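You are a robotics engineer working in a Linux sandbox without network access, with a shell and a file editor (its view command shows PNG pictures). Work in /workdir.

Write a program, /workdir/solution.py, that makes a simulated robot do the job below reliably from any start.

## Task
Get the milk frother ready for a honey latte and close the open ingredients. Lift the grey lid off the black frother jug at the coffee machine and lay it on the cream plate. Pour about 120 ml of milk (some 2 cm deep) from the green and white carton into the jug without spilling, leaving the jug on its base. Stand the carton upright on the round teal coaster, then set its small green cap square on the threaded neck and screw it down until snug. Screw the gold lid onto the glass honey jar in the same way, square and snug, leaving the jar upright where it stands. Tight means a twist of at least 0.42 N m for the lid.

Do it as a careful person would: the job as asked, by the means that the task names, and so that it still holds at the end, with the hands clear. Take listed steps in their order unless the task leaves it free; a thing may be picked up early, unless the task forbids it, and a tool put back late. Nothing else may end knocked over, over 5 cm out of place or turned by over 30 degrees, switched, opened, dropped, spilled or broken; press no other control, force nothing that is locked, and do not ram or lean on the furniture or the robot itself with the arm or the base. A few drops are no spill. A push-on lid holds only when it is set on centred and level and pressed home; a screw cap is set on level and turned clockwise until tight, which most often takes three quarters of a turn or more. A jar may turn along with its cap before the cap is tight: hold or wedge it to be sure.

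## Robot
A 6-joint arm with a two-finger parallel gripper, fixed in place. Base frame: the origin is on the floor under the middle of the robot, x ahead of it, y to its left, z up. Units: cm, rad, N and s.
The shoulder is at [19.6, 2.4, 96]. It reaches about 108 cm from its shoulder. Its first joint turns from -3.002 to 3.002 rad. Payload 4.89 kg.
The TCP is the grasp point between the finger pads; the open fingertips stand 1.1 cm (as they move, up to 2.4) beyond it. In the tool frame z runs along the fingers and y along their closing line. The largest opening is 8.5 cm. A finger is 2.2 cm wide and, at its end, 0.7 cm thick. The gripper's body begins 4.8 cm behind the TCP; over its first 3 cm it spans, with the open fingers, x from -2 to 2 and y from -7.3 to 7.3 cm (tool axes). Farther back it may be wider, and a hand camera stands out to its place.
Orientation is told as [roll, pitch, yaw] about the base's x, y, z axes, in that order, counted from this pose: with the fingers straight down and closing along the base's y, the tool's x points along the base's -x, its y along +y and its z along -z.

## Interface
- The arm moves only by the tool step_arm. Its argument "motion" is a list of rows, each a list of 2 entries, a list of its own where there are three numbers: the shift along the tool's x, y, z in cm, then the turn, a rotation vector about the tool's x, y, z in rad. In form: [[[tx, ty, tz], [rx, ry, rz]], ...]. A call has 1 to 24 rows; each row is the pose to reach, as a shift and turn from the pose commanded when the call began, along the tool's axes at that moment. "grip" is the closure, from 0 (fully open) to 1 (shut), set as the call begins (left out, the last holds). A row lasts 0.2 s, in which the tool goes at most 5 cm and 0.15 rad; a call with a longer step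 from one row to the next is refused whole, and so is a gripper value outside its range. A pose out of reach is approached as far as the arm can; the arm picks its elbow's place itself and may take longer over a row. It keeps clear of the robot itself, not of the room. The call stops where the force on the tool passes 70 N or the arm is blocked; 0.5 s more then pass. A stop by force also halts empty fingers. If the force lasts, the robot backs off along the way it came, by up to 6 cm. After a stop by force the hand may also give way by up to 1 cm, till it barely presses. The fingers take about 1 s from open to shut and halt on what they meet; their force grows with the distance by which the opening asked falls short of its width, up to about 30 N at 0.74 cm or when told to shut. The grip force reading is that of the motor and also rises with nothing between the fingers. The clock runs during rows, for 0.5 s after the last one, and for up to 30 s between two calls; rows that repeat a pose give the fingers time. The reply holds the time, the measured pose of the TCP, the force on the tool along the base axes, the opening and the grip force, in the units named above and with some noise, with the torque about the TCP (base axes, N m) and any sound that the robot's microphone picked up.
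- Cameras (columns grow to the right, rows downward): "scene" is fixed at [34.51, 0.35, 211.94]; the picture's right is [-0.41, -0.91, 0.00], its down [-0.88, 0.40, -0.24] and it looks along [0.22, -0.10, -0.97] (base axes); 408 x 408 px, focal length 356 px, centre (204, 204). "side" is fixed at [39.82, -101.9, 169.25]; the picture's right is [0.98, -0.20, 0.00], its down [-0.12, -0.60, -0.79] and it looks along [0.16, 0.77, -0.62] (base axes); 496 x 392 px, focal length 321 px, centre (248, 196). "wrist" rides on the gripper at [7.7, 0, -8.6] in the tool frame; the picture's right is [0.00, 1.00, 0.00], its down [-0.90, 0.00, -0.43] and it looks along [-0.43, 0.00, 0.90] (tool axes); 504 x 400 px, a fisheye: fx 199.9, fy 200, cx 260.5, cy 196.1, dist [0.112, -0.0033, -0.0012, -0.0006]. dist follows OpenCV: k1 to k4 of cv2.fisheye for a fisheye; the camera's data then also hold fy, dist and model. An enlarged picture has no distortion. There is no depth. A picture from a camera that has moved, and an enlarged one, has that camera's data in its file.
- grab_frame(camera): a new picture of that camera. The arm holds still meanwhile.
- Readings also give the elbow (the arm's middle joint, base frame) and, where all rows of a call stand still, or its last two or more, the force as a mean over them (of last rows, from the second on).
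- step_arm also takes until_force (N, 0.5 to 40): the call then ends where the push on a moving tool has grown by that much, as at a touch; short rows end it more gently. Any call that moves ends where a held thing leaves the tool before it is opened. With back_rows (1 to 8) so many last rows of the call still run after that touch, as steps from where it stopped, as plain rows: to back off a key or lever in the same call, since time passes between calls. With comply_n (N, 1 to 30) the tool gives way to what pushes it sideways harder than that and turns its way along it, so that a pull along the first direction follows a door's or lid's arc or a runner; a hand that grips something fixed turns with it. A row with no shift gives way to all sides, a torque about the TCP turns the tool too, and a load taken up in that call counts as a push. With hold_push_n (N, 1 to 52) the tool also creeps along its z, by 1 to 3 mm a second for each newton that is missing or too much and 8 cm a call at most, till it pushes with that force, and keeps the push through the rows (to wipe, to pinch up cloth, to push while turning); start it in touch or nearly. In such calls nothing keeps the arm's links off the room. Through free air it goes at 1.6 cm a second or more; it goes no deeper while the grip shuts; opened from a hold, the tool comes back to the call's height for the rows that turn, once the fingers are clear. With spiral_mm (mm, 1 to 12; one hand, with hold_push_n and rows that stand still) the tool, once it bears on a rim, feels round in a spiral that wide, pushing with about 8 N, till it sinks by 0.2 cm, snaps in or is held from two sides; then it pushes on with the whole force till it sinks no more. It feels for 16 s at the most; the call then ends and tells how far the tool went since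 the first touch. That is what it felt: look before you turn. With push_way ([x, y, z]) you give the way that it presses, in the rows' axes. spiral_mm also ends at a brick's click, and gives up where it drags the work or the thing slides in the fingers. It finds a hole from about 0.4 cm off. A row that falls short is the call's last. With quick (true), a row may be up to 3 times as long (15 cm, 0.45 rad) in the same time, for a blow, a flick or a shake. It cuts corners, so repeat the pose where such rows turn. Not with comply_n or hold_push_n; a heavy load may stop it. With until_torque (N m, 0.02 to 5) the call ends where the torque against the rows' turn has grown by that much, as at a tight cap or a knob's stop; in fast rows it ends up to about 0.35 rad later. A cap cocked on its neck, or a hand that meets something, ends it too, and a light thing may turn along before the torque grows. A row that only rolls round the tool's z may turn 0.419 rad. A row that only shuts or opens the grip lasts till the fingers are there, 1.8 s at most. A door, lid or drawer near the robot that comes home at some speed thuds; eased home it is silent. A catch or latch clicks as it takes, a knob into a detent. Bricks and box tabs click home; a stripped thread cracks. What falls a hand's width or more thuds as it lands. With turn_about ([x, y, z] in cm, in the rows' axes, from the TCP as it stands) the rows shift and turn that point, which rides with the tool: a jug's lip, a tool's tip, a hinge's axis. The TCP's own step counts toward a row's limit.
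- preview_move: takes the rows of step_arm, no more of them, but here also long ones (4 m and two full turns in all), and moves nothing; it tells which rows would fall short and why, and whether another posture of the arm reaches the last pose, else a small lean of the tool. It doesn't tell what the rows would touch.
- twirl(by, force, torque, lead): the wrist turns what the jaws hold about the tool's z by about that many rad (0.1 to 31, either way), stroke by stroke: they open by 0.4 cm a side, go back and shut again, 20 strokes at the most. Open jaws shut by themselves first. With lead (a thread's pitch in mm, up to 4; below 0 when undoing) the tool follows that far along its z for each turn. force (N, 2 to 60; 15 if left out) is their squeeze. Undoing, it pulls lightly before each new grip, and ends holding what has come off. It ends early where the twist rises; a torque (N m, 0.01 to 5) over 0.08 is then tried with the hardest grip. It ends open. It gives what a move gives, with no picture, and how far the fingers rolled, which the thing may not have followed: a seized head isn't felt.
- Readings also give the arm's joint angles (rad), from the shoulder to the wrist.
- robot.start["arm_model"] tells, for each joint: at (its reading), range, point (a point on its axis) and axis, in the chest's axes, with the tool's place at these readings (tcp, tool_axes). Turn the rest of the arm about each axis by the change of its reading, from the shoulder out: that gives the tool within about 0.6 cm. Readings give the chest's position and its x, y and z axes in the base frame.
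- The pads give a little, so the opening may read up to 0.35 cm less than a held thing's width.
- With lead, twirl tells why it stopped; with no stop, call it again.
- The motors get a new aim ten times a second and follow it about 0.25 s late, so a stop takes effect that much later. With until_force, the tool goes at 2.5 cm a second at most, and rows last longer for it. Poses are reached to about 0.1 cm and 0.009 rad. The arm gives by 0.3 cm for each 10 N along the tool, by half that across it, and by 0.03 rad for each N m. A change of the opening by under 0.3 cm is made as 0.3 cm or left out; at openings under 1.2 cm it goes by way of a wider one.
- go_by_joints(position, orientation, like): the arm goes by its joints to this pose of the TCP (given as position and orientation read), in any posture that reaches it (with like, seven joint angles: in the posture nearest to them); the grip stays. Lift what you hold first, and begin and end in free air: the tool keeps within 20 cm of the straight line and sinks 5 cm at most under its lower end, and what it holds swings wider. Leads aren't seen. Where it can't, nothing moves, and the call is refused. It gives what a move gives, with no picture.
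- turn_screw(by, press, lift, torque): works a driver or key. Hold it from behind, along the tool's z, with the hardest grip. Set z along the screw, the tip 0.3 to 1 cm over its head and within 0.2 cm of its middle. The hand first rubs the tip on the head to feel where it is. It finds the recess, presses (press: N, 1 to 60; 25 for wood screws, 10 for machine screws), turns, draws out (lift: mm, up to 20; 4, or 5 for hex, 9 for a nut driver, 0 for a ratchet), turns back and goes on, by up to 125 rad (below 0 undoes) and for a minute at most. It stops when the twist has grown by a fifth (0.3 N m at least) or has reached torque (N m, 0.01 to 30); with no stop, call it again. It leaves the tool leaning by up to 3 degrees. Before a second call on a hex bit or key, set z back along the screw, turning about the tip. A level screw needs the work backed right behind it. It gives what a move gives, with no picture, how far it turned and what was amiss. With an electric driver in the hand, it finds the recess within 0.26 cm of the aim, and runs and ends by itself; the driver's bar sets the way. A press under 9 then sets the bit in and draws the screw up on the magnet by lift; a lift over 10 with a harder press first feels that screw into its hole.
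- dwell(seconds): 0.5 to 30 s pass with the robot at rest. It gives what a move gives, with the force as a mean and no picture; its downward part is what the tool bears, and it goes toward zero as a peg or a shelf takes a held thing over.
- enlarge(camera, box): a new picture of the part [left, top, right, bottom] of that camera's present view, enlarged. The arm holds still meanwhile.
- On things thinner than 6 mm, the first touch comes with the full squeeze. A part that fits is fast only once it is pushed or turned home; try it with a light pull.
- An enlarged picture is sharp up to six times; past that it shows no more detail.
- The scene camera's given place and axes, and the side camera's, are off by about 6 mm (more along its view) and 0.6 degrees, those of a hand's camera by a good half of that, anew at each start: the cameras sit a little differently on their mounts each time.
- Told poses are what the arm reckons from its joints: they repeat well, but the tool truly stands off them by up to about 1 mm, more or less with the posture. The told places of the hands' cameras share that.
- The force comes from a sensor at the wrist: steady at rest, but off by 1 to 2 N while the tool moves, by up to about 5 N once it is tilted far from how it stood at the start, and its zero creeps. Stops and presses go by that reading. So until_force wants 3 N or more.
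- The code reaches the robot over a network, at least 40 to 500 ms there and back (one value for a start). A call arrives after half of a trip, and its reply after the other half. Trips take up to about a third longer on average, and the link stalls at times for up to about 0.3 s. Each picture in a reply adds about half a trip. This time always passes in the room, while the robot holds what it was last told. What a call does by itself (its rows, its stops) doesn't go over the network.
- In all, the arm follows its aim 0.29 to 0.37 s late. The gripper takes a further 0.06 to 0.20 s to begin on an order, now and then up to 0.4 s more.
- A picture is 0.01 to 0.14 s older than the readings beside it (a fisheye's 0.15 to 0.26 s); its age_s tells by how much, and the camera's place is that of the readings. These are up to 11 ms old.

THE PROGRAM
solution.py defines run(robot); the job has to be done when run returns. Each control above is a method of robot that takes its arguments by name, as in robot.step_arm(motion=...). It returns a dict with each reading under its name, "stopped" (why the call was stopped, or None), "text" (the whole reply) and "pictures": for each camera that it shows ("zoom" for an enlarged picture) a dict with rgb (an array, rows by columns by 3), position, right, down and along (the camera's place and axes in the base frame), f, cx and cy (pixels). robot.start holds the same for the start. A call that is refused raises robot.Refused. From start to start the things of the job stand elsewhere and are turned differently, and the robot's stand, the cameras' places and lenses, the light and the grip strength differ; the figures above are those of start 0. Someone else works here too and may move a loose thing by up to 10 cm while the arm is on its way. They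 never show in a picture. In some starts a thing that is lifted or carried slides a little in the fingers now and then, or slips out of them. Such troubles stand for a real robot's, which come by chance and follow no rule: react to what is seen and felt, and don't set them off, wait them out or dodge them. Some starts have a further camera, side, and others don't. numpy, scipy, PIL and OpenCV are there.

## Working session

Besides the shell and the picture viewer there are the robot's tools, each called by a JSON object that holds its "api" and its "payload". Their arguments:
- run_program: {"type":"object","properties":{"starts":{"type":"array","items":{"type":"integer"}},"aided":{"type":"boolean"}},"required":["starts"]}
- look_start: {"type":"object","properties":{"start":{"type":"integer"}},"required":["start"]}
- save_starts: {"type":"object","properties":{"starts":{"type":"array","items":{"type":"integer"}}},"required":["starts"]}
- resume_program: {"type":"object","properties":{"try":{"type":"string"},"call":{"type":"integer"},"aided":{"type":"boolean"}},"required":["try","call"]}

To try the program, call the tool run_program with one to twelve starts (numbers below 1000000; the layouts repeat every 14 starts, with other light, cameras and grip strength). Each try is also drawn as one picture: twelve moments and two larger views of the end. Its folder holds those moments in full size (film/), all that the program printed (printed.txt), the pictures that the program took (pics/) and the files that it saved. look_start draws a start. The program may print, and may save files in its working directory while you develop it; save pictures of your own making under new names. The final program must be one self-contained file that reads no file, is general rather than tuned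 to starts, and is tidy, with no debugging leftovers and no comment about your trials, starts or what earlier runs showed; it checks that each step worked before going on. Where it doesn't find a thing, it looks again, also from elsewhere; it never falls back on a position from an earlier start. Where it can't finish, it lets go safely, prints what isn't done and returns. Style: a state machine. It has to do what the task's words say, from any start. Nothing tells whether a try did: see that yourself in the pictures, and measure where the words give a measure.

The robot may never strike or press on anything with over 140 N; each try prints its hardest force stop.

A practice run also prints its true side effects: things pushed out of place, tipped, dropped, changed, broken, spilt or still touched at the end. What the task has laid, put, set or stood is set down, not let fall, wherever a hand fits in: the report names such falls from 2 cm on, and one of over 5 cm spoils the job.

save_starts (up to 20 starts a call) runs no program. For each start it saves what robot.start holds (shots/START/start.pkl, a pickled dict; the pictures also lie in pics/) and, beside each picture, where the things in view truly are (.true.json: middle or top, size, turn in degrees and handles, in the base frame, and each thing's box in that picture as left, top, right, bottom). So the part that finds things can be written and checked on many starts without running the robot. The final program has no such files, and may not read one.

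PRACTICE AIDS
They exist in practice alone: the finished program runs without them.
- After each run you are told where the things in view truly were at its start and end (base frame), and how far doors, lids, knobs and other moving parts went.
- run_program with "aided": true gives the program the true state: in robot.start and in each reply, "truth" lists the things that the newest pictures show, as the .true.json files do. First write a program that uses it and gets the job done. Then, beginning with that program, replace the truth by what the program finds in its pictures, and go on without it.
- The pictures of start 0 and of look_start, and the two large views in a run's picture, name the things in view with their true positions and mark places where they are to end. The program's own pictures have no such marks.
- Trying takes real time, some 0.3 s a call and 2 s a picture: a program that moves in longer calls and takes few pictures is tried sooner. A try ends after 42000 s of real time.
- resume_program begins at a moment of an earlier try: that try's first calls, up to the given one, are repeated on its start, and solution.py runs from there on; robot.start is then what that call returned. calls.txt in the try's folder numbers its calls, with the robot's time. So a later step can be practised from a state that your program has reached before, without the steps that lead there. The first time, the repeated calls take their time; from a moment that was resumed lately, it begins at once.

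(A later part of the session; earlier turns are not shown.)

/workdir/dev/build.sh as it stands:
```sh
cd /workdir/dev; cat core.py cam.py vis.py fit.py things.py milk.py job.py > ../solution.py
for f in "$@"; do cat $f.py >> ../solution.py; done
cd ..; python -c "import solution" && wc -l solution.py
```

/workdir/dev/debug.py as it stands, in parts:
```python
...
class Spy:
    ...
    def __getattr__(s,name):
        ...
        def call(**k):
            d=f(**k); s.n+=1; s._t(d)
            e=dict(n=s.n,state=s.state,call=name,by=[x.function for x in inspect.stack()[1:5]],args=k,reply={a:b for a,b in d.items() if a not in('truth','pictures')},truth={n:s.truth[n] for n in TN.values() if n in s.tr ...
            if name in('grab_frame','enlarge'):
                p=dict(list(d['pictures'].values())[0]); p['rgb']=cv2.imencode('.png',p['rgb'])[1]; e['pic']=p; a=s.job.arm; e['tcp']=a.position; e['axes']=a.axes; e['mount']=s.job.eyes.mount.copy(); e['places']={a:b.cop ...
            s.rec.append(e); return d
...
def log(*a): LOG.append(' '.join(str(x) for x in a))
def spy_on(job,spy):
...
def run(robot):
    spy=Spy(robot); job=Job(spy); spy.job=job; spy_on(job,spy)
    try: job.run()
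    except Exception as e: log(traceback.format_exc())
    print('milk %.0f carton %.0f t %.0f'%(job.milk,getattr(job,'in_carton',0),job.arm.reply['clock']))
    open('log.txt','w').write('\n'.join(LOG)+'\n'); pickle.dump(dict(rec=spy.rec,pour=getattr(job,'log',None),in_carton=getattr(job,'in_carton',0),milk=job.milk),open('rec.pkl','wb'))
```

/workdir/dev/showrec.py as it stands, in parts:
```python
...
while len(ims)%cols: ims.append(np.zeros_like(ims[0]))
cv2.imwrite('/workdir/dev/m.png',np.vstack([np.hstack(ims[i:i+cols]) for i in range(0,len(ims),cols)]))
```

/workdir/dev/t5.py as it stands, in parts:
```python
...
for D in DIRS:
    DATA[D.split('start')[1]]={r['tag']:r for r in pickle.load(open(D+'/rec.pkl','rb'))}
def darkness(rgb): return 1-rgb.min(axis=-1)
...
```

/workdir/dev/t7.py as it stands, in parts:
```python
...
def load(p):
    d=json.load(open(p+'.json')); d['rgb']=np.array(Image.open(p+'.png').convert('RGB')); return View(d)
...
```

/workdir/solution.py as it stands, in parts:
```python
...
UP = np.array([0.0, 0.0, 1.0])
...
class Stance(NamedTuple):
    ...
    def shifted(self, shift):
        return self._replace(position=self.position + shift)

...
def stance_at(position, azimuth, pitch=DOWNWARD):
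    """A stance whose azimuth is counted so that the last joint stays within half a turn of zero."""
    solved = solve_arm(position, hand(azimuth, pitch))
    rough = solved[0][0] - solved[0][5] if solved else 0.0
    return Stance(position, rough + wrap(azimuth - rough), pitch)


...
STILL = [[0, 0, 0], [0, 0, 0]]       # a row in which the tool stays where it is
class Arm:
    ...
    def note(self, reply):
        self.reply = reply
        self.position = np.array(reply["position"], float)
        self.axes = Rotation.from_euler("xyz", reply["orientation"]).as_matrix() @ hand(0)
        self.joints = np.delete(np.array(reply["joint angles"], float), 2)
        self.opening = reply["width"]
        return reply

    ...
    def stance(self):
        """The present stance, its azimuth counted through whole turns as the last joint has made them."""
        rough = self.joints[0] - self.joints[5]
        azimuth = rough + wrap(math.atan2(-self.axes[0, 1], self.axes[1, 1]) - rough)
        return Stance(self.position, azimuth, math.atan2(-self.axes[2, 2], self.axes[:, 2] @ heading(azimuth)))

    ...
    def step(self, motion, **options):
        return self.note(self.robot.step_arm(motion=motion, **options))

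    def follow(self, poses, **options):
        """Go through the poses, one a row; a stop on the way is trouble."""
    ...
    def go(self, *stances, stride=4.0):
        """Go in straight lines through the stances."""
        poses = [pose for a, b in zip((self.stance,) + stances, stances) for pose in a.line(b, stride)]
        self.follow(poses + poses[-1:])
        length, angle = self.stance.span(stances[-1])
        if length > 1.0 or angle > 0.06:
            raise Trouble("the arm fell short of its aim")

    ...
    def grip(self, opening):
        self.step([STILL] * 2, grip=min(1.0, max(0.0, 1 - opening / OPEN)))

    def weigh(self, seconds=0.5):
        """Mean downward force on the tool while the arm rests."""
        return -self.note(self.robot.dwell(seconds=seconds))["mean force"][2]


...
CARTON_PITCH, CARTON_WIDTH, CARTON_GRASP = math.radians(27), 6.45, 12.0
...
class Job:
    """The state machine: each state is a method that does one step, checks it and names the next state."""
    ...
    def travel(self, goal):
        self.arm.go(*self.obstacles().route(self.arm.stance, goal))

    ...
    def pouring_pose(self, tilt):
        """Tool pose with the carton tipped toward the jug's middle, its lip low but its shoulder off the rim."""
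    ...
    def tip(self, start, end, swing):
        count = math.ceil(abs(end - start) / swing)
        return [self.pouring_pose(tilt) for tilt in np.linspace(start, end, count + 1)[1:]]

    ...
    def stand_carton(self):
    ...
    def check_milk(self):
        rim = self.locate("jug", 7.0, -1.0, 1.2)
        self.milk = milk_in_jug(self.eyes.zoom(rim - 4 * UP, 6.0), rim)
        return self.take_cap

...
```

```bash
cd /workdir; for d in runs/013_*; do echo $d; cat $d/log.txt; done
```

```text
runs/013_start0
find_things call 8 t 15 cpu 1.2 jar 0.54
calibrate_camera call 17 t 34 cpu 0.5 jar 0.54
take_jug_lid call 26 t 57 cpu 0.2 jar 0.54
lay_jug_lid call 36 t 77 cpu 0.3 jar 0.54
take_carton call 50 t 104 cpu 0.4 jar 0.54
pour call 58 t 122 cpu 0.3 jar 0.54
stand_carton call 66 t 140 cpu 0.1 jar 0.54
check_milk call 71 t 147 cpu 0.2 jar 0.54
take_cap call 83 t 170 cpu 0.3 jar 0.54
  !! screw_cap Trouble("the cap doesn't go over the neck") @ [('screw_cap', 1003), ('screw_top', 987)]
screw_cap call 93 t 204 cpu 0.2 jar 0.54
Traceback (most recent call last):
  File "solution.py", line 1084, in run
    try: job.run()
         ~~~~~~~^^
  File "solution.py", line 1036, in run
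    state = state()
  File "solution.py", line 1072, in g
    try: return f()
                ~^^
  File "solution.py", line 1003, in screw_cap
    self.screw_top(CAP)
    ~~~~~~~~~~~~~~^^^^^
  File "solution.py", line 987, in screw_top
    raise Trouble(f"the {top.name} doesn't go over the neck")
<run_path>.Trouble: the cap doesn't go over the neck

runs/013_start11
find_things call 8 t 12 cpu 1.1 carton 0.39 plate 0.35 jug lid 0.63 jug 0.63
calibrate_camera call 17 t 28 cpu 0.5 plate 0.35 jug lid 0.63 jug 0.63
take_jug_lid call 28 t 49 cpu 0.3 plate 0.35
lay_jug_lid call 38 t 66 cpu 0.3 
take_carton call 54 t 89 cpu 0.4 
pour call 62 t 104 cpu 0.3 
stand_carton call 70 t 119 cpu 0.1 
check_milk call 74 t 124 cpu 0.2 
take_cap call 86 t 142 cpu 0.3 
screw_cap call 101 t 170 cpu 0.3 
take_gold_lid call 111 t 185 cpu 0.3 
screw_gold_lid call 128 t 225 cpu 0.3 
  !! tighten_gold_lid Trouble('the arm was stopped: stopped in row 8: the held thing left the tool; the commanded pose is now the measured one') @ [('tighten_gold_lid', 1026), ('go', 277), ('follow', 271)]
tighten_gold_lid call 137 t 246 cpu 0.1 
Traceback (most recent call last):
  File "solution.py", line 1084, in run
    try: job.run()
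         ~~~~~~~^^
  File "solution.py", line 1036, in run
    state = state()
  File "solution.py", line 1072, in g
    try: return f()
                ~^^
  File "solution.py", line 1026, in tighten_gold_lid
    self.arm.go(self.arm.stance.shifted(5 * UP), stride=1.0)
    ~~~~~~~~~~~^^^^^^^^^^^^^^^^^^^^^^^^^^^^^^^^^^^^^^^^^^^^^
  File "solution.py", line 277, in go
    self.follow(poses + poses[-1:])
    ~~~~~~~~~~~^^^^^^^^^^^^^^^^^^^^
  File "solution.py", line 271, in follow
    raise Trouble("the arm was stopped: " + reply["stopped"])
<run_path>.Trouble: the arm was stopped: stopped in row 8: the held thing left the tool; the commanded pose is now the measured one

runs/013_start3
find_things call 8 t 13 cpu 1.2 carton 0.56 jar 0.38 gold lid 0.35 cap 0.31
calibrate_camera call 17 t 28 cpu 0.5 jar 0.38 gold lid 0.35 cap 0.31
take_jug_lid call 28 t 49 cpu 0.3 jar 0.38 gold lid 0.35 cap 0.31
lay_jug_lid call 38 t 64 cpu 0.2 jar 0.38 gold lid 0.35 cap 0.31
take_carton call 54 t 88 cpu 0.3 jar 0.38 gold lid 0.35 cap 0.31
pour call 62 t 104 cpu 0.3 jar 0.38 gold lid 0.35 cap 0.31
stand_carton call 70 t 118 cpu 0.1 jar 0.38 gold lid 0.35 cap 0.31
check_milk call 74 t 124 cpu 0.2 jar 0.38 gold lid 0.35 cap 0.31
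take_cap call 86 t 142 cpu 0.3 jar 0.38 gold lid 0.35
screw_cap call 102 t 187 cpu 0.3 carton 0.35 jar 0.38 gold lid 0.35
take_gold_lid call 114 t 204 cpu 0.3 carton 0.35 jar 0.38
screw_gold_lid call 129 t 241 cpu 0.3 carton 0.35
  !! tighten_gold_lid Trouble('the arm was stopped: stopped in row 6: the held thing left the tool; the commanded pose is now the measured one') @ [('tighten_gold_lid', 1026), ('go', 277), ('follow', 271)]
tighten_gold_lid call 136 t 257 cpu 0.1 carton 0.35
Traceback (most recent call last):
  File "solution.py", line 1084, in run
    try: job.run()
         ~~~~~~~^^
  File "solution.py", line 1036, in run
    state = state()
  File "solution.py", line 1072, in g
    try: return f()
                ~^^
  File "solution.py", line 1026, in tighten_gold_lid
    self.arm.go(self.arm.stance.shifted(5 * UP), stride=1.0)
    ~~~~~~~~~~~^^^^^^^^^^^^^^^^^^^^^^^^^^^^^^^^^^^^^^^^^^^^^
  File "solution.py", line 277, in go
    self.follow(poses + poses[-1:])
    ~~~~~~~~~~~^^^^^^^^^^^^^^^^^^^^
  File "solution.py", line 271, in follow
    raise Trouble("the arm was stopped: " + reply["stopped"])
<run_path>.Trouble: the arm was stopped: stopped in row 6: the held thing left the tool; the commanded pose is now the measured one

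runs/013_start4
find_things call 8 t 14 cpu 1.2 carton 0.53 jar 0.99 gold lid 0.41 plate 0.45 jug lid 0.57 jug 0.57
calibrate_camera call 17 t 33 cpu 0.5 jar 0.99 gold lid 0.41 plate 0.45 jug lid 0.57 jug 0.57
take_jug_lid call 28 t 57 cpu 0.3 jar 0.99 gold lid 0.41 plate 0.45
lay_jug_lid call 38 t 76 cpu 0.3 jar 0.99 gold lid 0.41
  !! take_carton Trouble('the fingers missed the carton') @ [('take_carton', 890), ('grasp', 801)]
take_carton call 51 t 100 cpu 0.3 jar 0.99 gold lid 0.41
Traceback (most recent call last):
  File "solution.py", line 1084, in run
    try: job.run()
         ~~~~~~~^^
  File "solution.py", line 1036, in run
    state = state()
  File "solution.py", line 1072, in g
    try: return f()
                ~^^
  File "solution.py", line 890, in take_carton
    self.grasp("carton", CARTON_WIDTH, [np.r_[foot + height * UP, 4.9] for height in (3.5, 9, 14.5, 20)])
    ~~~~~~~~~~^^^^^^^^^^^^^^^^^^^^^^^^^^^^^^^^^^^^^^^^^^^^^^^^^^^^^^^^^^^^^^^^^^^^^^^^^^^^^^^^^^^^^^^^^^^
  File "solution.py", line 801, in grasp
    raise Trouble(f"the fingers missed the {name}")
<run_path>.Trouble: the fingers missed the carton
```

```bash
cd /workdir
cat > dev/dump.py <<'EOF'
import pickle,sys,numpy as np,glob
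# dump.py dirglob (state | from to) [truthkey]
key=sys.argv[-1] if len(sys.argv)>3 and not sys.argv[-1].isdigit() else None
for D in sorted(glob.glob('/workdir/runs/'+sys.argv[1])):
    print(D.split('/')[-1])
    for e in pickle.load(open(D+'/rec.pkl','rb'))['rec']:
        if (sys.argv[2].isdigit() and int(sys.argv[2])<=e['n']<=int(sys.argv[3])) or e['state'] in sys.argv[2].split(','):
            r=e['reply']
            if 'pic' in e: print(e['n'],e['call'],e['by'][1]); continue
            a={k:(round(v,2) if isinstance(v,float) else v) for k,v in e['args'].items() if k!='motion'}
            t=e['truth'].get(key) if key else None
            print(e['n'],e['by'][1],len(e['args'].get('motion',[])),*['%s=%s'%(k[:9],v) for k,v in a.items()],'t%.1f'%r['clock'],np.round(r['position'],2).tolist(),'q6 %.2f'%r['joint angles'][6],'F',np.round(r.get('mean force',r['wrist_force']),1).tolist(),'Tz %.2f'%r['torque'][2],'w %.2f g %.0f'%(r['width'],r['grip_force']),(r['stopped'] or '')[:60],r.get('sound',''),(t['centre'],t['yaw'],t['tilt']) if t else '')
EOF
cat > dev/pics.py <<'EOF'
import pickle,sys,cv2,numpy as np
cols,S=int(sys.argv[1]),int(sys.argv[2]); ims=[]
for a in sys.argv[3:]:
    d,ns=a.split(':'); rec=pickle.load(open('/workdir/runs/'+d+'/rec.pkl','rb'))['rec']
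    for e in rec:
        if 'pic' in e and (str(e['n']) in ns.split(',') or e['by'][1] in ns.split(',')):
            im=cv2.imdecode(e['pic']['rgb'],1)[:,:,::-1]; k=S/max(im.shape[:2]); im=cv2.resize(im,None,fx=k,fy=k,interpolation=cv2.INTER_AREA)
            c=np.zeros((S,S,3),np.uint8); c[:im.shape[0],:im.shape[1]]=im[:S,:S]; cv2.putText(c,'%s %d %s'%(d.split('start')[-1],e['n'],e['by'][1]),(2,12),0,.4,(0,0,255)); ims.append(c)
while len(ims)%cols: ims.append(np.zeros_like(ims[0]))
cv2.imwrite('/workdir/dev/m.png',np.vstack([np.hstack(ims[i:i+cols]) for i in range(0,len(ims),cols)]))
EOF
python - <<'EOF'
import pickle,glob
for D in sorted(glob.glob('runs/013_*')):
    rec=pickle.load(open(D+'/rec.pkl','rb'))['rec']; out=[]
    for e in rec:
        r=e['reply']
        if 'width' in r and 'pic' not in e and e['state'] in('take_jug_lid','take_carton','pour','stand_carton','take_cap','take_gold_lid') and r['grip_force']>3: 
            s='%s %.2f/%.0f'%(e['state'][5:9],r['width'],r['grip_force'])
            if not out or out[-1]!=s: out.append(s)
    print(D,*out)
    for e in rec:
        t=[l for l in e['reply']['text'].split('\n') if 'sound' in l or 'heard' in l]
        if t: print('  ',e['n'],e['state'],t)
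print(rec[50]['reply']['text'])
EOF
python dev/dump.py 013_start0 screw_cap cap
```

```text
runs/013_start0 jug_ 2.57/29 jug_ 2.57/30 cart 6.43/26 cart 6.41/25  6.41/26  6.43/26  6.41/26 _car 6.41/25 _car 6.41/26 _car 6.41/25 cap 2.71/30
runs/013_start11 jug_ 2.57/30 cart 6.47/26 cart 6.44/25 cart 6.44/26  6.44/26  6.47/27  6.47/26  6.44/26 _car 6.44/26 cap 2.73/30 cap 2.73/29 gold 6.04/29 gold 6.04/30
runs/013_start3 jug_ 2.56/44 jug_ 2.56/43 cart 6.09/36 cart 5.88/36  5.88/36  5.88/37  5.88/36 _car 5.88/36 _car 5.88/37 _car 5.88/36 _car 5.88/37 cap 2.73/44 gold 6.01/43
   51 take_carton ['heard: crack']
runs/013_start4 jug_ 2.57/43 jug_ 2.57/44 cart 5.83/36
   50 take_carton ['heard: crack']
clock: 100.1
position: [72.85, -9.31, 103.59]
orientation: [0.005, -1.108, -0.076]
wrist_force: [-0.4, -0.6, -0.3]
mean force: [-0.85, -0.64, -0.3]
torque: [0.02, -0.07, 0.18]
width: 8.47
grip_force: 0.1
joint angles: [-0.466, 0.346, 0.0, 2.112, 3.533, 1.22, -0.182]
elbow: [19.19, -5.8, 136.01]
joints allow a turn about the tool's z of: [3.142, -2.793]
chest position: [-0.02, 0.0, 96.01]
chest axes: [[1.0, 0.0, 0.0], [0.0, 1.0, 0.0], [0.0, 0.0, 1.0]]
013_start0
84 follow 11 t173.9 [45.24, -49.19, 121.69] q6 -2.65 F [0.8, 0.7, -0.5] Tz 0.01 w 2.71 g 30   ([45.2, -49.2, 119.7], 18.0, 0)
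85 grab_frame spot
86 enlarge measure
87 enlarge screw_top
88 follow 5 t178.0 [44.75, -56.44, 119.83] q6 -2.85 F [0.3, 1.0, 0.2] Tz 0.03 w 2.71 g 30   ([44.8, -56.4, 117.8], 27.0, 0)
89 follow 4 t179.9 [44.87, -56.45, 118.96] q6 -2.85 F [0.5, 0.3, 0.5] Tz 0.03 w 2.71 g 30   ([44.9, -56.4, 116.9], 27.0, 0)
90 follow 2 t181.4 [44.82, -56.56, 118.85] q6 -2.85 F [0.8, 0.3, 0.3] Tz 0.01 w 2.71 g 30   ([44.8, -56.5, 116.8], 27.0, 0)
91 follow 2 t182.9 [44.77, -56.39, 118.96] q6 -2.86 F [0.7, -0.2, 0.1] Tz 0.01 w 2.71 g 30   ([44.8, -56.4, 116.9], 27.0, 0)
92 feel 15 until_for=4.0 t185.8 [44.78, -56.41, 118.17] q6 -2.86 F [0.6, 0.2, 1.4] Tz 0.01 w 2.71 g 30 stopped in row 9: the force on the tool changed by as much a  ([44.8, -56.4, 116.1], 27.0, 0)
93 screw_top 3 hold_push=8 spiral_mm=3 t203.5 [44.54, -56.45, 118.17] q6 -2.85 F [0.8, 0.3, 8.1] Tz 0.02 w 2.71 g 30   ([44.6, -56.4, 116.1], 27.0, 1)
```

```bash
cd /workdir; python dev/dump.py 013_start3 screw_cap,screw_gold_lid,tighten_gold_lid 'preserve jar' | cut -c1-230;  python dev/dump.py 013_start11 screw_cap,screw_gold_lid,tighten_gold_lid cap | cut -c1-170; python - <<'EOF'
import pickle
for s,n in((0,93),(3,None)):
  for e in pickle.load(open('runs/013_start%d/rec.pkl'%s,'rb'))['rec']:
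    if 'spiral_mm' in e['args']: print(s,e['n'],[l for l in e['reply']['text'].split('\n') if not l.startswith(('clock','pos','ori','wri','mean','tor','wid','grip','joint','elb','chest'))])
    if e['by'][1]=='screw_top' and 'pic' in e: print(e['places']['carton'],e['places']['jar'],e['truth']['milk carton']['centre'])
EOF
```

```text
013_start3
87 follow 18 t146.4 [47.62, -32.33, 121.69] q6 -2.68 F [-0.4, 0.7, -1.1] Tz -0.01 w 2.73 g 44   ([65.2, -8.7, 96.4], 15.0, 0)
88 grab_frame spot
89 enlarge measure
90 enlarge screw_top
91 follow 5 t148.6 [49.08, -39.39, 119.91] q6 -2.85 F [0.0, -0.2, -1.1] Tz 0.01 w 2.73 g 44   ([65.2, -8.7, 96.4], 15.0, 0)
92 follow 4 t150.1 [49.19, -39.38, 118.98] q6 -2.85 F [0.8, -0.7, -1.3] Tz 0.01 w 2.73 g 44   ([65.2, -8.7, 96.4], 15.0, 0)
93 follow 2 t151.2 [49.07, -39.42, 118.85] q6 -2.85 F [0.4, -0.1, -1.0] Tz 0.01 w 2.73 g 43   ([65.2, -8.7, 96.4], 15.0, 0)
94 follow 2 t152.4 [49.17, -39.36, 118.87] q6 -2.85 F [0.7, -0.4, -1.1] Tz 0.00 w 2.73 g 44   ([65.2, -8.7, 96.4], 15.0, 0)
95 feel 15 until_for=4.0 t154.6 [49.19, -39.38, 118.27] q6 -2.85 F [0.5, 0.1, -0.5] Tz 0.01 w 2.73 g 44 stopped in row 8: the force on the tool changed by as much a  ([65.2, -8.7, 96.4], 15.0, 0)
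96 screw_top 3 hold_push=8 spiral_mm=3 t171.9 [48.85, -39.2, 117.81] q6 -2.86 F [-0.3, 0.2, 6.6] Tz -0.01 w 2.73 g 44   ([65.2, -8.7, 96.4], 15.0, 0)
97 screw_top 3 hold_push=12.0 t173.2 [48.89, -39.16, 117.8] q6 -2.85 F [0.4, -0.7, 11.1] Tz 0.00 w 2.73 g 44   ([65.2, -8.7, 96.4], 15.0, 0)
98 screw_top 24 hold_push=12.0 until_tor=0.15 t178.7 [48.89, -39.09, 117.65] q6 -0.46 F [2.0, 0.2, 11.6] Tz 0.02 w 2.73 g 44   ([65.2, -8.7, 96.4], 15.0, 0)
99 screw_top 24 hold_push=12.0 until_tor=0.13 t184.2 [48.89, -39.32, 117.51] q6 1.70 F [-0.1, -0.4, -0.6] Tz -0.05 w 2.73 g 44 stopped in row 23: the torque grew by the amount asked; the   ([65.2, -8.7, 96.4], 15.0, 0)
100 grip 2 grip=0.51 t185.5 [48.89, -39.27, 117.5] q6 1.70 F [0.1, -0.0, -0.7] Tz 0.01 w 4.20 g 0   ([65.2, -8.7, 96.4], 15.0, 0)
101 follow 6 t187.4 [48.9, -39.3, 120.65] q6 1.69 F [-0.1, -0.2, -1.1] Tz 0.00 w 4.20 g 0   ([65.2, -8.7, 96.4], 15.0, 0)
102 enlarge screw_cap
115 follow 22 t209.5 [52.94, 1.86, 102.9] q6 -0.15 F [0.7, 0.7, -0.9] Tz -0.01 w 6.01 g 43   ([65.2, -8.7, 96.4], 15.0, 0)
116 follow 22 t214.7 [57.34, -1.13, 107.01] q6 -2.64 F [0.4, 0.1, -0.9] Tz 0.00 w 6.01 g 42   ([65.2, -8.7, 96.4], 15.0, 0)
117 grab_frame spot
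118 enlarge measure
119 enlarge screw_top
120 follow 6 t217.1 [65.24, -8.68, 105.24] q6 -2.85 F [0.1, 0.0, -1.2] Tz 0.00 w 6.01 g 42   ([65.2, -8.7, 96.4], 15.0, 0)
121 follow 4 t218.8 [65.15, -8.69, 104.21] q6 -2.85 F [-0.3, 0.7, -1.3] Tz 0.00 w 6.01 g 43   ([65.2, -8.7, 96.4], 15.0, 0)
122 follow 2 t219.9 [65.26, -8.66, 104.22] q6 -2.86 F [-0.1, 0.2, -0.7] Tz 0.00 w 6.01 g 43   ([65.2, -8.7, 96.4], 15.0, 0)
123 follow 2 t221.0 [65.16, -8.7, 104.22] q6 -2.85 F [0.6, 0.1, -1.0] Tz -0.01 w 6.01 g 43   ([65.2, -8.7, 96.4], 15.0, 0)
124 feel 15 until_for=4.0 t224.0 [65.18, -8.76, 102.75] q6 -2.85 F [-0.2, 0.8, -0.3] Tz 0.01 w 6.01 g 43 stopped in row 12: the force on the tool changed by as much   ([65.1, -8.8, 96.4], 15.0, 1)
125 screw_top 3 hold_push=18.0 t225.4 [65.1, -8.79, 102.7] q6 -2.85 F [-3.9, 0.7, 14.5] Tz 0.02 w 6.01 g 43   ([65.1, -8.8, 96.4], 15.0, 0)
126 screw_top 24 hold_push=18.0 until_tor=0.14 t232.6 [65.11, -8.81, 102.55] q6 -0.45 F [-5.1, -0.8, 19.1] Tz 0.07 w 6.01 g 44   ([65.1, -8.8, 96.4], 15.0, 0)
127 screw_top 24 hold_push=18.0 until_tor=0.09 t237.6 [65.24, -8.66, 102.43] q6 1.61 F [0.2, -0.4, 1.1] Tz -0.04 w 6.01 g 43 stopped in row 22: the torque grew by the amount asked; the   ([65.2, -8.7, 96.4], 9.0, 0)
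128 grip 2 grip=0.11 t239.2 [65.23, -8.66, 102.43] q6 1.61 F [0.3, 0.2, -0.6] Tz 0.00 w 7.60 g 0   ([65.2, -8.7, 96.4], 9.0, 0)
129 follow 6 t241.1 [65.25, -8.67, 105.58] q6 1.61 F [0.4, 0.1, -1.4] Tz 0.00 w 7.60 g 0   ([65.2, -8.7, 96.4], 9.0, 0)
130 grip 2 grip=0.5 t242.8 [65.26, -8.67, 105.58] q6 1.61 F [0.4, 0.2, -1.4] Tz 0.00 w 4.33 g 0   ([65.2, -8.7, 96.4], 9.0, 0)
131 follow 11 t245.9 [65.26, -8.64, 105.6] q6 0.61 F [0.3, -0.2, -0.9] Tz -0.01 w 4.33 g 0   ([65.2, -8.7, 96.4], 9.0, 0)
132 feel 15 until_for=6.0 t248.8 [65.28, -8.65, 103.9] q6 0.61 F [0.1, 0.3, 0.5] Tz 0.01 w 4.33 g 0 stopped in row 12: the force on the tool changed by as much   ([65.2, -8.7, 96.4], 9.0, 0)
133 tighten_gold_lid 8 hold_push=50 t252.0 [65.24, -8.69, 103.7] q6 0.61 F [-4.6, 2.1, 39.5] Tz -0.01 w 4.60 g 15   ([65.2, -8.7, 96.4], 9.0, 0)
134 tighten_gold_lid 5 hold_push=50 t253.7 [65.24, -8.69, 103.68] q6 0.70 F [-6.3, 2.4, 50.3] Tz 0.46 w 4.64 g 17   ([65.2, -8.7, 96.4], 9.0, 0)
135 tighten_gold_lid 5 hold_push=50 t255.4 [65.27, -8.7, 103.68] q6 0.79 F [-4.2, 2.0, 50.0] Tz 0.54 w 4.64 g 17   ([65.3, -8.7, 96.4], 7.0, 0)
136 follow 8 t257.1 [65.33, -8.7, 105.78] q6 0.81 F [0.1, 0.1, -0.4] Tz -0.02 w 4.28 g 0 stopped in row 6: the held thing left the tool; the commande  ([65.3, -8.7, 96.4], 6.0, 0)
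013_start11
87 follow 15 t145.5 [51.23, -37.08, 121.77] q6 -2.66 F [-0.2, 0.2, -0.2] Tz -0.05 w 2.73 g 30   ([51.2, -37.1, 119.7], 31.0, 0)
88 grab_frame spot
89 enlarge measure
90 enlarge screw_top
91 follow 5 t147.8 [52.64, -43.98, 119.87] q6 -2.85 F [0.1, 0.0, 0.0] Tz -0.02 w 2.73 g 30   ([52.6, -44.0, 117.8], 39.0, 1)
92 follow 4 t149.3 [52.63, -43.83, 118.88] q6 -2.85 F [-0.3, -0.7, -0.3] Tz -0.02 w 2.73 g 30   ([52.6, -43.9, 116.8], 39.0, 0)
93 follow 2 t150.4 [52.53, -43.93, 118.91] q6 -2.85 F [0.1, -0.9, 0.2] Tz -0.03 w 2.73 g 29   ([52.5, -44.0, 116.8], 39.0, 0)
94 follow 2 t151.6 [52.65, -43.97, 118.88] q6 -2.85 F [-0.5, -1.0, -0.1] Tz -0.04 w 2.73 g 30   ([52.6, -44.1, 116.8], 39.0, 0)
95 feel 15 until_for=4.0 t154.2 [52.63, -44.04, 117.76] q6 -2.85 F [-0.9, 0.1, 0.8] Tz -0.02 w 2.73 g 30 stopped in row 10: the force on the tool changed by as much   ([5
96 screw_top 3 hold_push=12.0 t155.5 [52.59, -43.99, 117.75] q6 -2.85 F [-1.6, 0.2, 10.9] Tz -0.01 w 2.73 g 30   ([52.6, -44.1, 115.7], 39.0, 0)
97 screw_top 24 hold_push=12.0 until_tor=0.15 t161.1 [52.61, -44.0, 117.59] q6 -0.46 F [-0.5, -0.9, 12.4] Tz 0.00 w 2.73 g 30   ([52.6, -44.0, 115.5], -98.0, 0)
98 screw_top 24 hold_push=12.0 until_tor=0.15 t166.6 [52.66, -44.04, 117.47] q6 1.78 F [-0.6, -0.6, 0.2] Tz -0.11 w 2.73 g 30 stopped in row 23: the torque grew by the am
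99 grip 2 grip=0.51 t168.2 [52.66, -44.04, 117.47] q6 1.77 F [-0.6, -0.2, -0.0] Tz -0.02 w 4.21 g 0   ([52.6, -44.1, 115.4], 134.0, 0)
100 follow 6 t170.1 [52.68, -44.05, 120.67] q6 1.77 F [0.0, -0.6, 0.0] Tz -0.04 w 4.21 g 0   ([52.6, -44.1, 115.4], 134.0, 0)
101 enlarge screw_cap
112 follow 22 t190.6 [50.41, 6.47, 102.74] q6 0.01 F [-0.7, -1.1, -0.5] Tz -0.06 w 6.04 g 30   ([52.6, -44.1, 115.4], 134.0, 0)
113 follow 20 t195.3 [52.78, 7.76, 106.48] q6 -2.36 F [-0.1, -0.5, 0.5] Tz -0.02 w 6.04 g 29   ([52.6, -44.1, 115.4], 134.0, 0)
114 follow 4 t196.9 [53.08, 7.97, 107.0] q6 -2.65 F [-0.3, -0.1, -0.1] Tz -0.03 w 6.04 g 29   ([52.6, -44.1, 115.4], 134.0, 0)
115 grab_frame spot
116 enlarge measure
117 enlarge screw_top
118 follow 6 t199.3 [61.58, 2.03, 105.22] q6 -2.85 F [0.2, 0.0, -0.1] Tz -0.02 w 6.04 g 29   ([52.6, -44.1, 115.4], 134.0, 0)
119 follow 4 t200.8 [61.49, 2.04, 104.24] q6 -2.85 F [-0.3, -0.2, 0.1] Tz -0.03 w 6.04 g 29   ([52.6, -44.1, 115.4], 134.0, 0)
120 follow 2 t202.0 [61.61, 2.05, 104.18] q6 -2.84 F [-0.5, -0.8, -0.1] Tz -0.02 w 6.04 g 29   ([52.6, -44.1, 115.4], 134.0, 0)
121 follow 2 t203.1 [61.61, 2.05, 104.18] q6 -2.85 F [-0.3, -0.2, -0.1] Tz -0.02 w 6.04 g 29   ([52.6, -44.1, 115.4], 134.0, 0)
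122 feel 15 until_for=4.0 t205.3 [61.56, 2.05, 103.54] q6 -2.85 F [0.2, -0.5, 0.6] Tz -0.03 w 6.04 g 29 stopped in row 8: the force on the tool changed by as much a  ([52
123 screw_top 3 hold_push=8 spiral_mm=3 t209.1 [61.56, 1.9, 102.65] q6 -2.85 F [-0.2, -0.2, 5.9] Tz -0.04 w 6.04 g 29 stopped in row 3: it sank and bears again, or is hel
124 screw_top 3 hold_push=18.0 t210.4 [61.56, 1.9, 102.64] q6 -2.85 F [-1.9, 0.6, 14.4] Tz -0.01 w 6.04 g 29   ([52.6, -44.1, 115.4], 134.0, 0)
125 screw_top 24 hold_push=18.0 until_tor=0.16 t216.4 [61.52, 1.88, 102.5] q6 -0.46 F [-2.7, 0.2, 16.4] Tz 0.04 w 6.01 g 29   ([52.6, -44.1, 115.4], 134.0, 0)
126 screw_top 24 hold_push=18.0 until_tor=0.12 t221.2 [61.58, 1.91, 102.38] q6 1.50 F [0.0, -1.4, 1.2] Tz -0.09 w 6.01 g 29 stopped in row 22: the torque grew by the amou
127 grip 2 grip=0.11 t222.8 [61.58, 1.91, 102.38] q6 1.49 F [0.2, -0.6, 0.2] Tz -0.02 w 7.53 g 0   ([52.6, -44.1, 115.4], 134.0, 0)
128 follow 6 t224.7 [61.59, 1.93, 105.58] q6 1.50 F [-0.1, -0.4, 0.3] Tz -0.05 w 7.53 g 0   ([52.6, -44.1, 115.4], 134.0, 0)
129 grip 2 grip=0.5 t226.4 [61.58, 1.93, 105.58] q6 1.50 F [-0.1, -0.6, 0.4] Tz -0.05 w 4.21 g 0   ([52.6, -44.1, 115.4], 134.0, 0)
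130 follow 11 t229.4 [61.57, 1.94, 105.55] q6 0.49 F [0.0, -1.0, -1.0] Tz -0.05 w 4.25 g 0   ([52.6, -44.1, 115.4], 134.0, 0)
131 feel 15 until_for=6.0 t232.1 [61.59, 1.94, 103.85] q6 0.49 F [0.2, -0.7, 1.2] Tz 0.00 w 4.25 g 0 stopped in row 11: the force on the tool changed by as much   ([52.6,
132 tighten_gold_lid 8 hold_push=50 t235.3 [61.59, 1.93, 103.74] q6 0.49 F [-5.6, 1.2, 40.1] Tz -0.03 w 4.49 g 13   ([52.6, -44.1, 115.4], 134.0, 0)
133 tighten_gold_lid 5 hold_push=50 t237.8 [61.64, 1.85, 103.14] q6 0.58 F [-6.7, -1.2, 41.5] Tz 0.16 w 6.12 g 21   ([52.6, -44.1, 115.4], 134.0, 0)
134 tighten_gold_lid 5 hold_push=50 t240.1 [61.66, 1.84, 100.79] q6 0.69 F [-0.3, -3.2, 15.4] Tz 0.02 w 8.81 g 6   ([52.6, -44.1, 115.4], 134.0, 0)
135 tighten_gold_lid 5 hold_push=50 t241.9 [61.72, 1.77, 99.02] q6 0.79 F [-2.2, -4.1, 30.6] Tz 0.20 w 8.81 g 0   ([52.6, -44.1, 115.4], 134.0, 0)
136 tighten_gold_lid 5 hold_push=50 t243.6 [61.76, 1.72, 99.0] q6 0.88 F [-3.9, -4.5, 48.6] Tz 0.42 w 8.81 g 0   ([52.6, -44.1, 115.4], 134.0, 0)
137 follow 8 t246.2 [61.75, 1.88, 102.53] q6 0.89 F [-1.7, 0.2, 5.9] Tz -0.04 w 4.99 g 0 stopped in row 8: the held thing left the tool; the commande  ([52.6, -44.1, 115.
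[ 44.80792445 -56.49420665 115.6       ] [ 79.60593659 -14.53564033  99.9       ] [44.9, -56.5, 103.9]
0 93 ['the tool went since the first touch: [-0.22, -0.06, 0.01]']
[ 49.13076224 -39.40831642 115.6       ] [64.82461742 -8.64310008 99.9       ] [49.0, -39.5, 103.9]
3 96 ['the tool went since the first touch: [-0.3, 0.17, -0.43]']
[ 49.13076224 -39.40831642 115.6       ] [65.25923475 -8.74065458 99.9       ] [48.8, -39.3, 103.9]
```

```bash
cd /workdir; python - <<'EOF'
import pickle,numpy as np
for s in(0,3,11):
    d=pickle.load(open('runs/013_start%d/rec.pkl'%s,'rb')); ready,tilt,b,log=d['pour']
    print(s,np.degrees([ready,tilt]).round(1),round(d['in_carton']),round(d['milk']),[(round(t-b,1),round(w,2)) for t,w in log])
EOF
python dev/dump.py 013_start11 pour | cut -c1-150
python dev/pics.py 6 260 013_start0:lay_jug_lid,take_carton,pour,stand_carton,check_milk,take_top,screw_top 013_start11:lay_jug_lid,take_carton,pour,stand_carton,check_milk,take_top,screw_top,screw_cap
```

```text
0 [63.4 83.7] 829 156 [(1.4, 8.44), (2.8, 7.99), (4.3, 7.74)]
3 [67.5 84.5] 803 145 [(1.1, 6.51), (2.2, 6.09), (3.3, 5.78)]
11 [65.  83.9] 820 163 [(1.0, 13.43), (2.1, 12.98), (3.2, 12.72)]
013_start11
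55 follow 11 t92.0 [71.36, 12.74, 117.61] q6 -0.01 F [2.2, 0.4, -11.6] Tz -0.02 w 6.44 g 26   
56 grab_frame pour
57 follow 13 t95.4 [71.41, 12.97, 118.19] q6 -1.03 F [2.9, 0.5, -12.8] Tz -0.26 w 6.47 g 27   
58 follow 4 t97.0 [71.35, 12.33, 120.23] q6 -1.44 F [3.9, 0.9, -13.9] Tz -0.39 w 6.47 g 26   
59 pour 0 seconds=0.5 t98.0 [71.35, 12.32, 120.24] q6 -1.44 F [3.8, 0.5, -13.4] Tz -0.35 w 6.47 g 26   
60 pour 0 seconds=0.5 t99.1 [71.35, 12.32, 120.25] q6 -1.44 F [3.8, 0.6, -13.0] Tz -0.35 w 6.47 g 26   
61 pour 0 seconds=0.5 t100.2 [71.35, 12.32, 120.25] q6 -1.44 F [3.8, 0.6, -12.7] Tz -0.33 w 6.47 g 26   
62 follow 16 t104.2 [71.37, 12.63, 117.64] q6 -0.02 F [2.3, 0.4, -10.1] Tz -0.05 w 6.44 g 26   
```

View /workdir/dev/m.png

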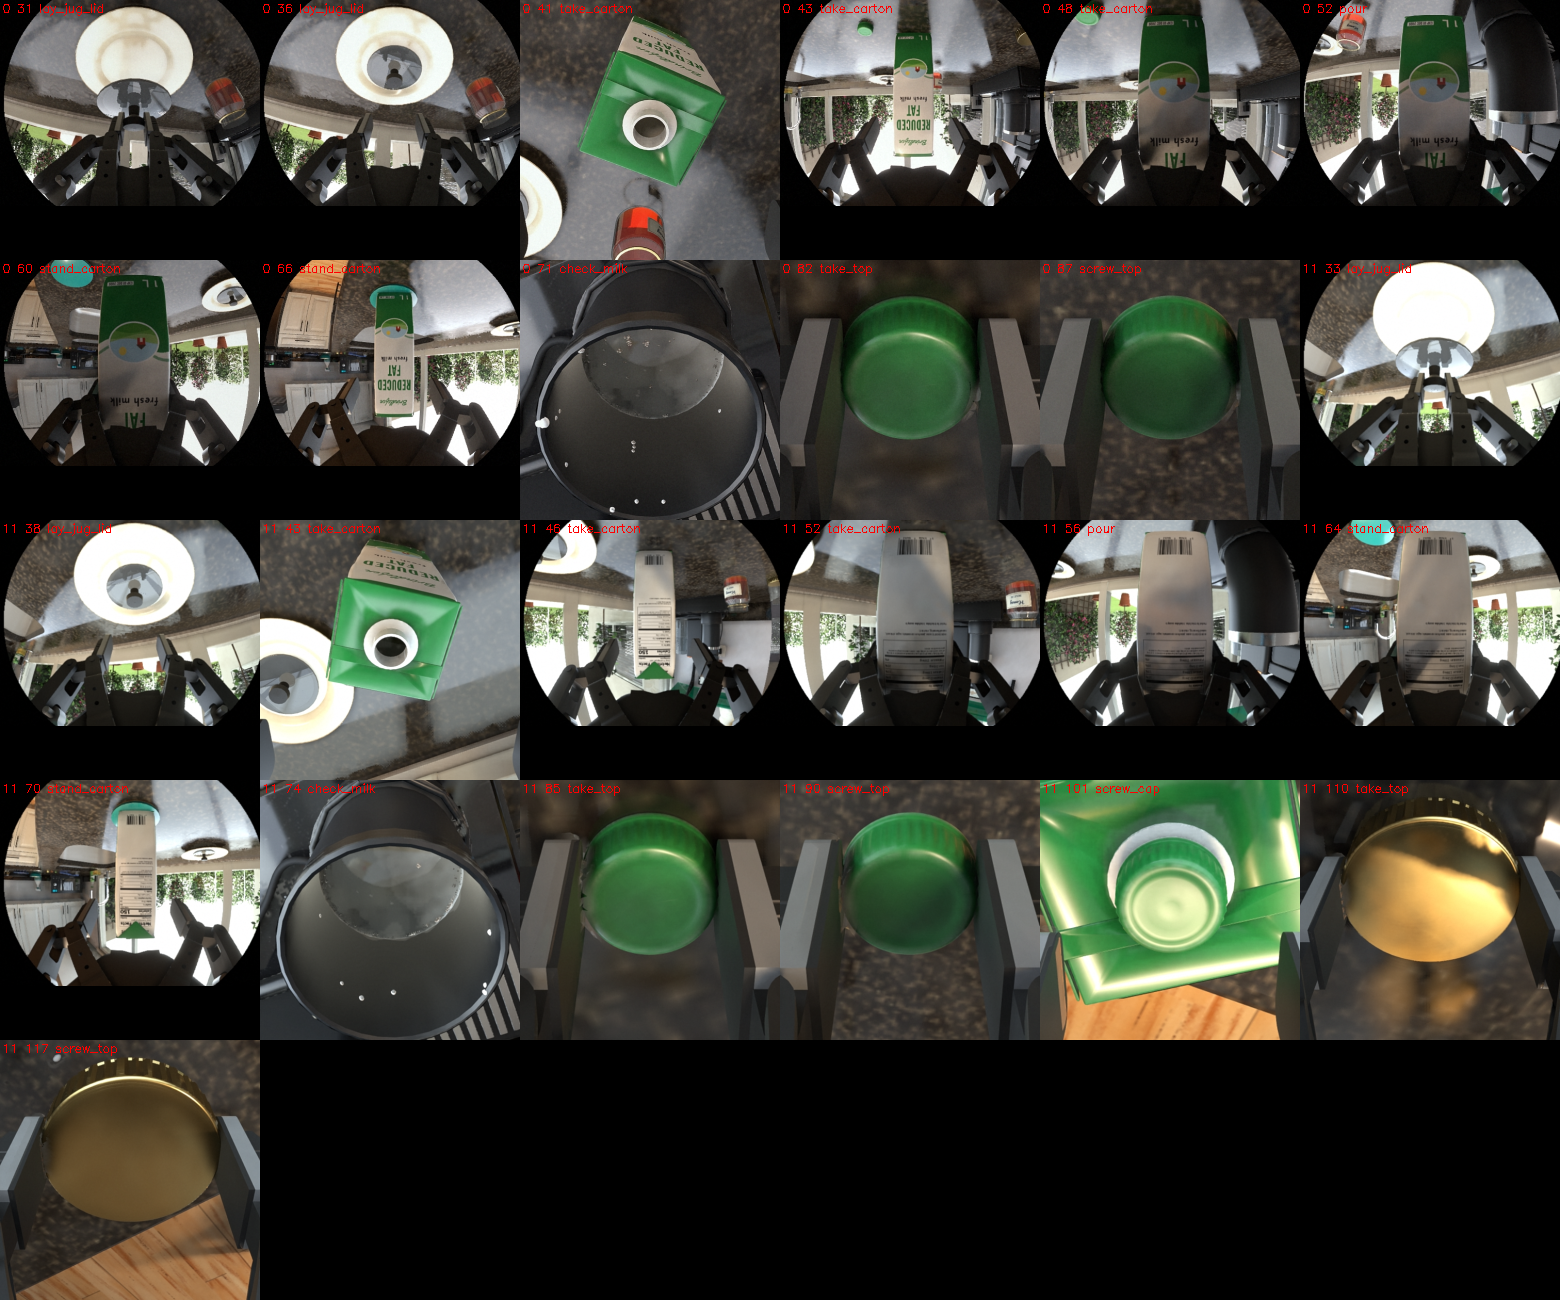

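```bash
cd /workdir
cat > dev/resume.py <<'EOF'
import pickle,sys,os,base64,numpy as np
D,n,snip=sys.argv[1],int(sys.argv[2]),sys.argv[3]
d=pickle.load(open('/workdir/runs/%s/rec.pkl'%D,'rb')); rec=d['rec']
pics=[e for e in rec if 'pic' in e and e['n']<=n]; snap=dict(places=pics[-1]['places'],mount=pics[-1]['mount'])
mv=[e for e in rec if 'pic' not in e and e['n']<=n][-1]
if 'snap' in rec[n]: snap=rec[n]['snap']
w=[e for e in pics if e['call']=='grab_frame'][-1]; lens=dict(w['pic']); lens['rgb']=np.zeros((400,504,3),np.uint8)
import zlib
blob=base64.b64encode(zlib.compress(pickle.dumps((snap,lens,w['tcp'],w['axes'],mv['reply'])))).decode()
os.system('sh /workdir/dev/build.sh debug >/dev/null')
open('/workdir/solution.py','a').write('''
import base64,zlib
def run(robot):
    snap,lens,tcp,axes,reply=pickle.loads(zlib.decompress(base64.b64decode("%s")))
    spy=Spy(robot); spy.n=%d; spy.start=dict(reply,pictures={'wrist':lens}); job=Job(spy); spy.job=job; spy_on(job,spy)
    job.eyes.lens_pose=tcp,axes; job.eyes.mount=snap.pop('mount'); job.__dict__.update(snap)
    try: experiment(job,job.arm,spy)
    except Exception as e: log(traceback.format_exc()); print(traceback.format_exc()[-400:])
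    save(job,spy)
'''%(blob,n)+open(snip).read())
EOF
python - <<'EOF'
s=open('dev/debug.py').read()
s=s.replace("            d=f(**k); s.n+=1","            import copy; snap=copy.deepcopy({a:b for a,b in s.job.__dict__.items() if a not in('arm','eyes') and not callable(b)}); snap['mount']=s.job.eyes.mount.copy()\n            d=f(**k); s.n+=1").replace("e=dict(n=s.n,","e=dict(n=s.n,snap=snap,")
s=s.replace("""    print('milk %.0f""","""    save(job,spy)
def save(job,spy):
    print('milk %.0f""")
open('dev/debug.py','w').write(s)
EOF
python dev/dump.py 013_start3 take_carton | cut -c1-140
cat > dev/x1.py <<'EOF'
def experiment(job,arm,robot):
    for o in (6.9,6.6,6.3):
        arm.grip(o); arm.weigh(); print(o,arm.opening,arm.reply['grip_force'])
    arm.grip(7.6)
    for o in (6.45,):
        arm.grip(o); arm.weigh(); print(o,arm.opening,arm.reply['grip_force'])
    w0=arm.weigh()
    job.held='carton'; job.in_hand=arm.axes.T@(job.places['carton']-arm.position); job.width=arm.opening
    arm.go(arm.stance.shifted(6*UP),stride=1.5); print('weight',arm.weigh()-w0,robot.truth['milk carton'])
    job.travel(stance_at(job.pouring_pose(0)[0], 0.0, CARTON_PITCH))
    t0=math.radians(66); arm.follow(job.tip(0,t0,0.09)); job.log=[]
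    for th in (78,82,86,90):
        t1=math.radians(th); arm.follow(job.tip(t0,t1,0.1)); t0=t1
        for k in range(14):
            r=arm.step([STILL]) if th!=86 else arm.note(robot.dwell(seconds=0.5))
    arm.follow(job.tip(t0,0,0.12)); print(robot.truth['milk carton'],arm.opening,arm.reply['grip_force'])
    job.stand_carton(); job.check_milk()
EOF
```

```text
013_start3
39 grip 2 grip=0.0 t66.3 [80.27, -29.15, 102.87] q6 -0.18 F [1.7, -0.7, -1.3] Tz 0.05 w 8.53 g 0   
40 follow 15 t70.0 [43.19, -9.01, 123.73] q6 -0.23 F [0.1, 0.3, -1.0] Tz -0.01 w 8.53 g 0   
41 grab_frame spot
42 enlarge measure
43 enlarge take_carton
44 follow 20 t75.3 [38.85, -16.47, 113.77] q6 -2.73 F [1.5, -1.2, 0.9] Tz 0.29 w 8.53 g 0   
45 follow 4 t76.8 [38.86, -16.43, 107.62] q6 -2.73 F [0.9, -0.5, 0.9] Tz 0.19 w 8.53 g 0   
46 grab_frame take_carton
47 follow 8 t79.4 [42.91, -9.57, 103.53] q6 -2.61 F [1.4, -1.0, 1.4] Tz 0.27 w 8.53 g 0   
48 follow 2 t80.5 [42.9, -9.57, 103.39] q6 -2.60 F [1.8, -0.7, 1.3] Tz 0.30 w 8.53 g 0   
49 follow 2 t81.6 [42.99, -9.57, 103.51] q6 -2.60 F [1.1, -1.5, 1.1] Tz 0.26 w 8.53 g 0   
50 take_carton 0 seconds=0.5 t82.8 [42.99, -9.57, 103.51] q6 -2.60 F [1.1, -1.4, 1.2] Tz 0.25 w 8.53 g 0   
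51 grip 2 grip=1.0 t84.5 [42.95, -9.58, 103.6] q6 -2.60 F [-0.3, -1.4, 1.7] Tz 0.24 w 6.09 g 36   
52 grab_frame take_carton
53 follow 7 t86.7 [42.91, -9.45, 109.46] q6 -2.61 F [1.3, -0.9, -7.3] Tz 0.24 w 5.88 g 36   
54 take_carton 0 seconds=0.5 t88.0 [42.91, -9.46, 109.45] q6 -2.61 F [1.3, -1.0, -7.2] Tz 0.27 w 5.88 g 36   
```

```bash
cd /workdir; python dev/resume.py 013_start3 50 dev/x1.py
```

```text
(no output)
```

{"api": "resume_program", "payload": {"try": "013_start3", "call": 50, "aided": true}}

```text
start 3: the program ran to its end; ended at 225 s after 106 calls; force stops 0; side effects: none; picture: runs/014_start3/film.png
truly, at the start (base frame, cm): frother lid middle [72.0, 24.2, 118.0], turned 0.0 degrees; side plate middle [80.3, -29.2, 92.6], turned -160.0 degrees; milk carton middle [43.2, -9.0, 103.1], turned -120.0 degrees; frother jug middle [72.0, 24.2, 110.5], turned 0.0 degrees; coaster middle [49.1, -39.4, 91.9], turned 168.0 degrees; preserve jar middle [65.2, -8.7, 96.4], turned 15.0 degrees
truly, at the end (base frame, cm): frother lid middle [80.1, -29.1, 93.8], turned -50.0 degrees; side plate middle [80.3, -29.2, 92.6], turned -160.0 degrees; milk carton middle [48.9, -39.4, 103.9], turned 137.0 degrees; frother jug middle [72.0, 24.3, 110.5], turned 0.0 degrees; coaster middle [49.1, -39.4, 91.9], turned 167.0 degrees; preserve jar middle [65.2, -8.7, 96.4], turned 15.0 degrees; coffee machine lid middle [73.1, 38.0, 128.4], turned to -0.0 degrees (shut 0.0, open 80.0); coffee machine plug middle [68.5, 46.7, 123.5], turned 0.0 degrees; pod coffee machine middle [82.3, 38.0, 112.8], turned -90.0 degrees; frother button middle [66.9, 24.3, 101.8], slid to -0.0 (shut 0.0, open 0.2); milk frother base middle [72.0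, 24.3, 102.0], turned -90.0 degrees; water tank middle [93.4, 38.0, 113.3], turned 0.0 degrees; coffee pod middle [67.3, 23.0, 94.2], turned -99.0 degrees; coffee pod middle [72.7, 22.9, 94.2], turned -94.0 degrees; coffee pod middle [67.3, 28.9, 94.2], turned -95.0 degrees; coffee pod middle [72.6, 29.0, 94.2], turned -100.0 degrees
truly, parts that move: frother button slides from 0 (shut) to 2 (open) mm: -0 at the start, -0 to -0 on the way, -0 at the end; coffee machine lid turns from 0 (shut) to 80 (open) degrees: -0 at the start, -0 to -0 on the way, -0 at the end; brew button slides from 0 (shut) to 2 (open) mm: -0 at the start, -0 to -0 on the way, -0 at the end; cup size dial turns from -50 (shut) to 50 (open) degrees: -0 at the start, -0 to -0 on the way, 0 at the end; wash program dial turns from -90 (shut) to 45 (open) degrees: -90 at the start, -90 to -90 on the way, -90 at the end
6.9 6.93 0.7
6.6 6.76 6.0
6.3 6.64 19.5
6.45 6.68 11.6
weight 8.26 {'name': 'milk carton', 'centre': [43.3, -9.0, 109.1], 'size': [6.9, 6.9, 23.3], 'yaw': -121.0, 'tilt': 1, 'foot_top_z': [97.4, 120.8]}
{'name': 'milk carton', 'centre': [72.0, 12.5, 117.2], 'size': [6.9, 6.9, 23.3], 'yaw': -180.0, 'tilt': 1, 'foot_top_z': [105.5, 128.9]} 6.68 11.2
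milk 101 carton 0 t 224
```

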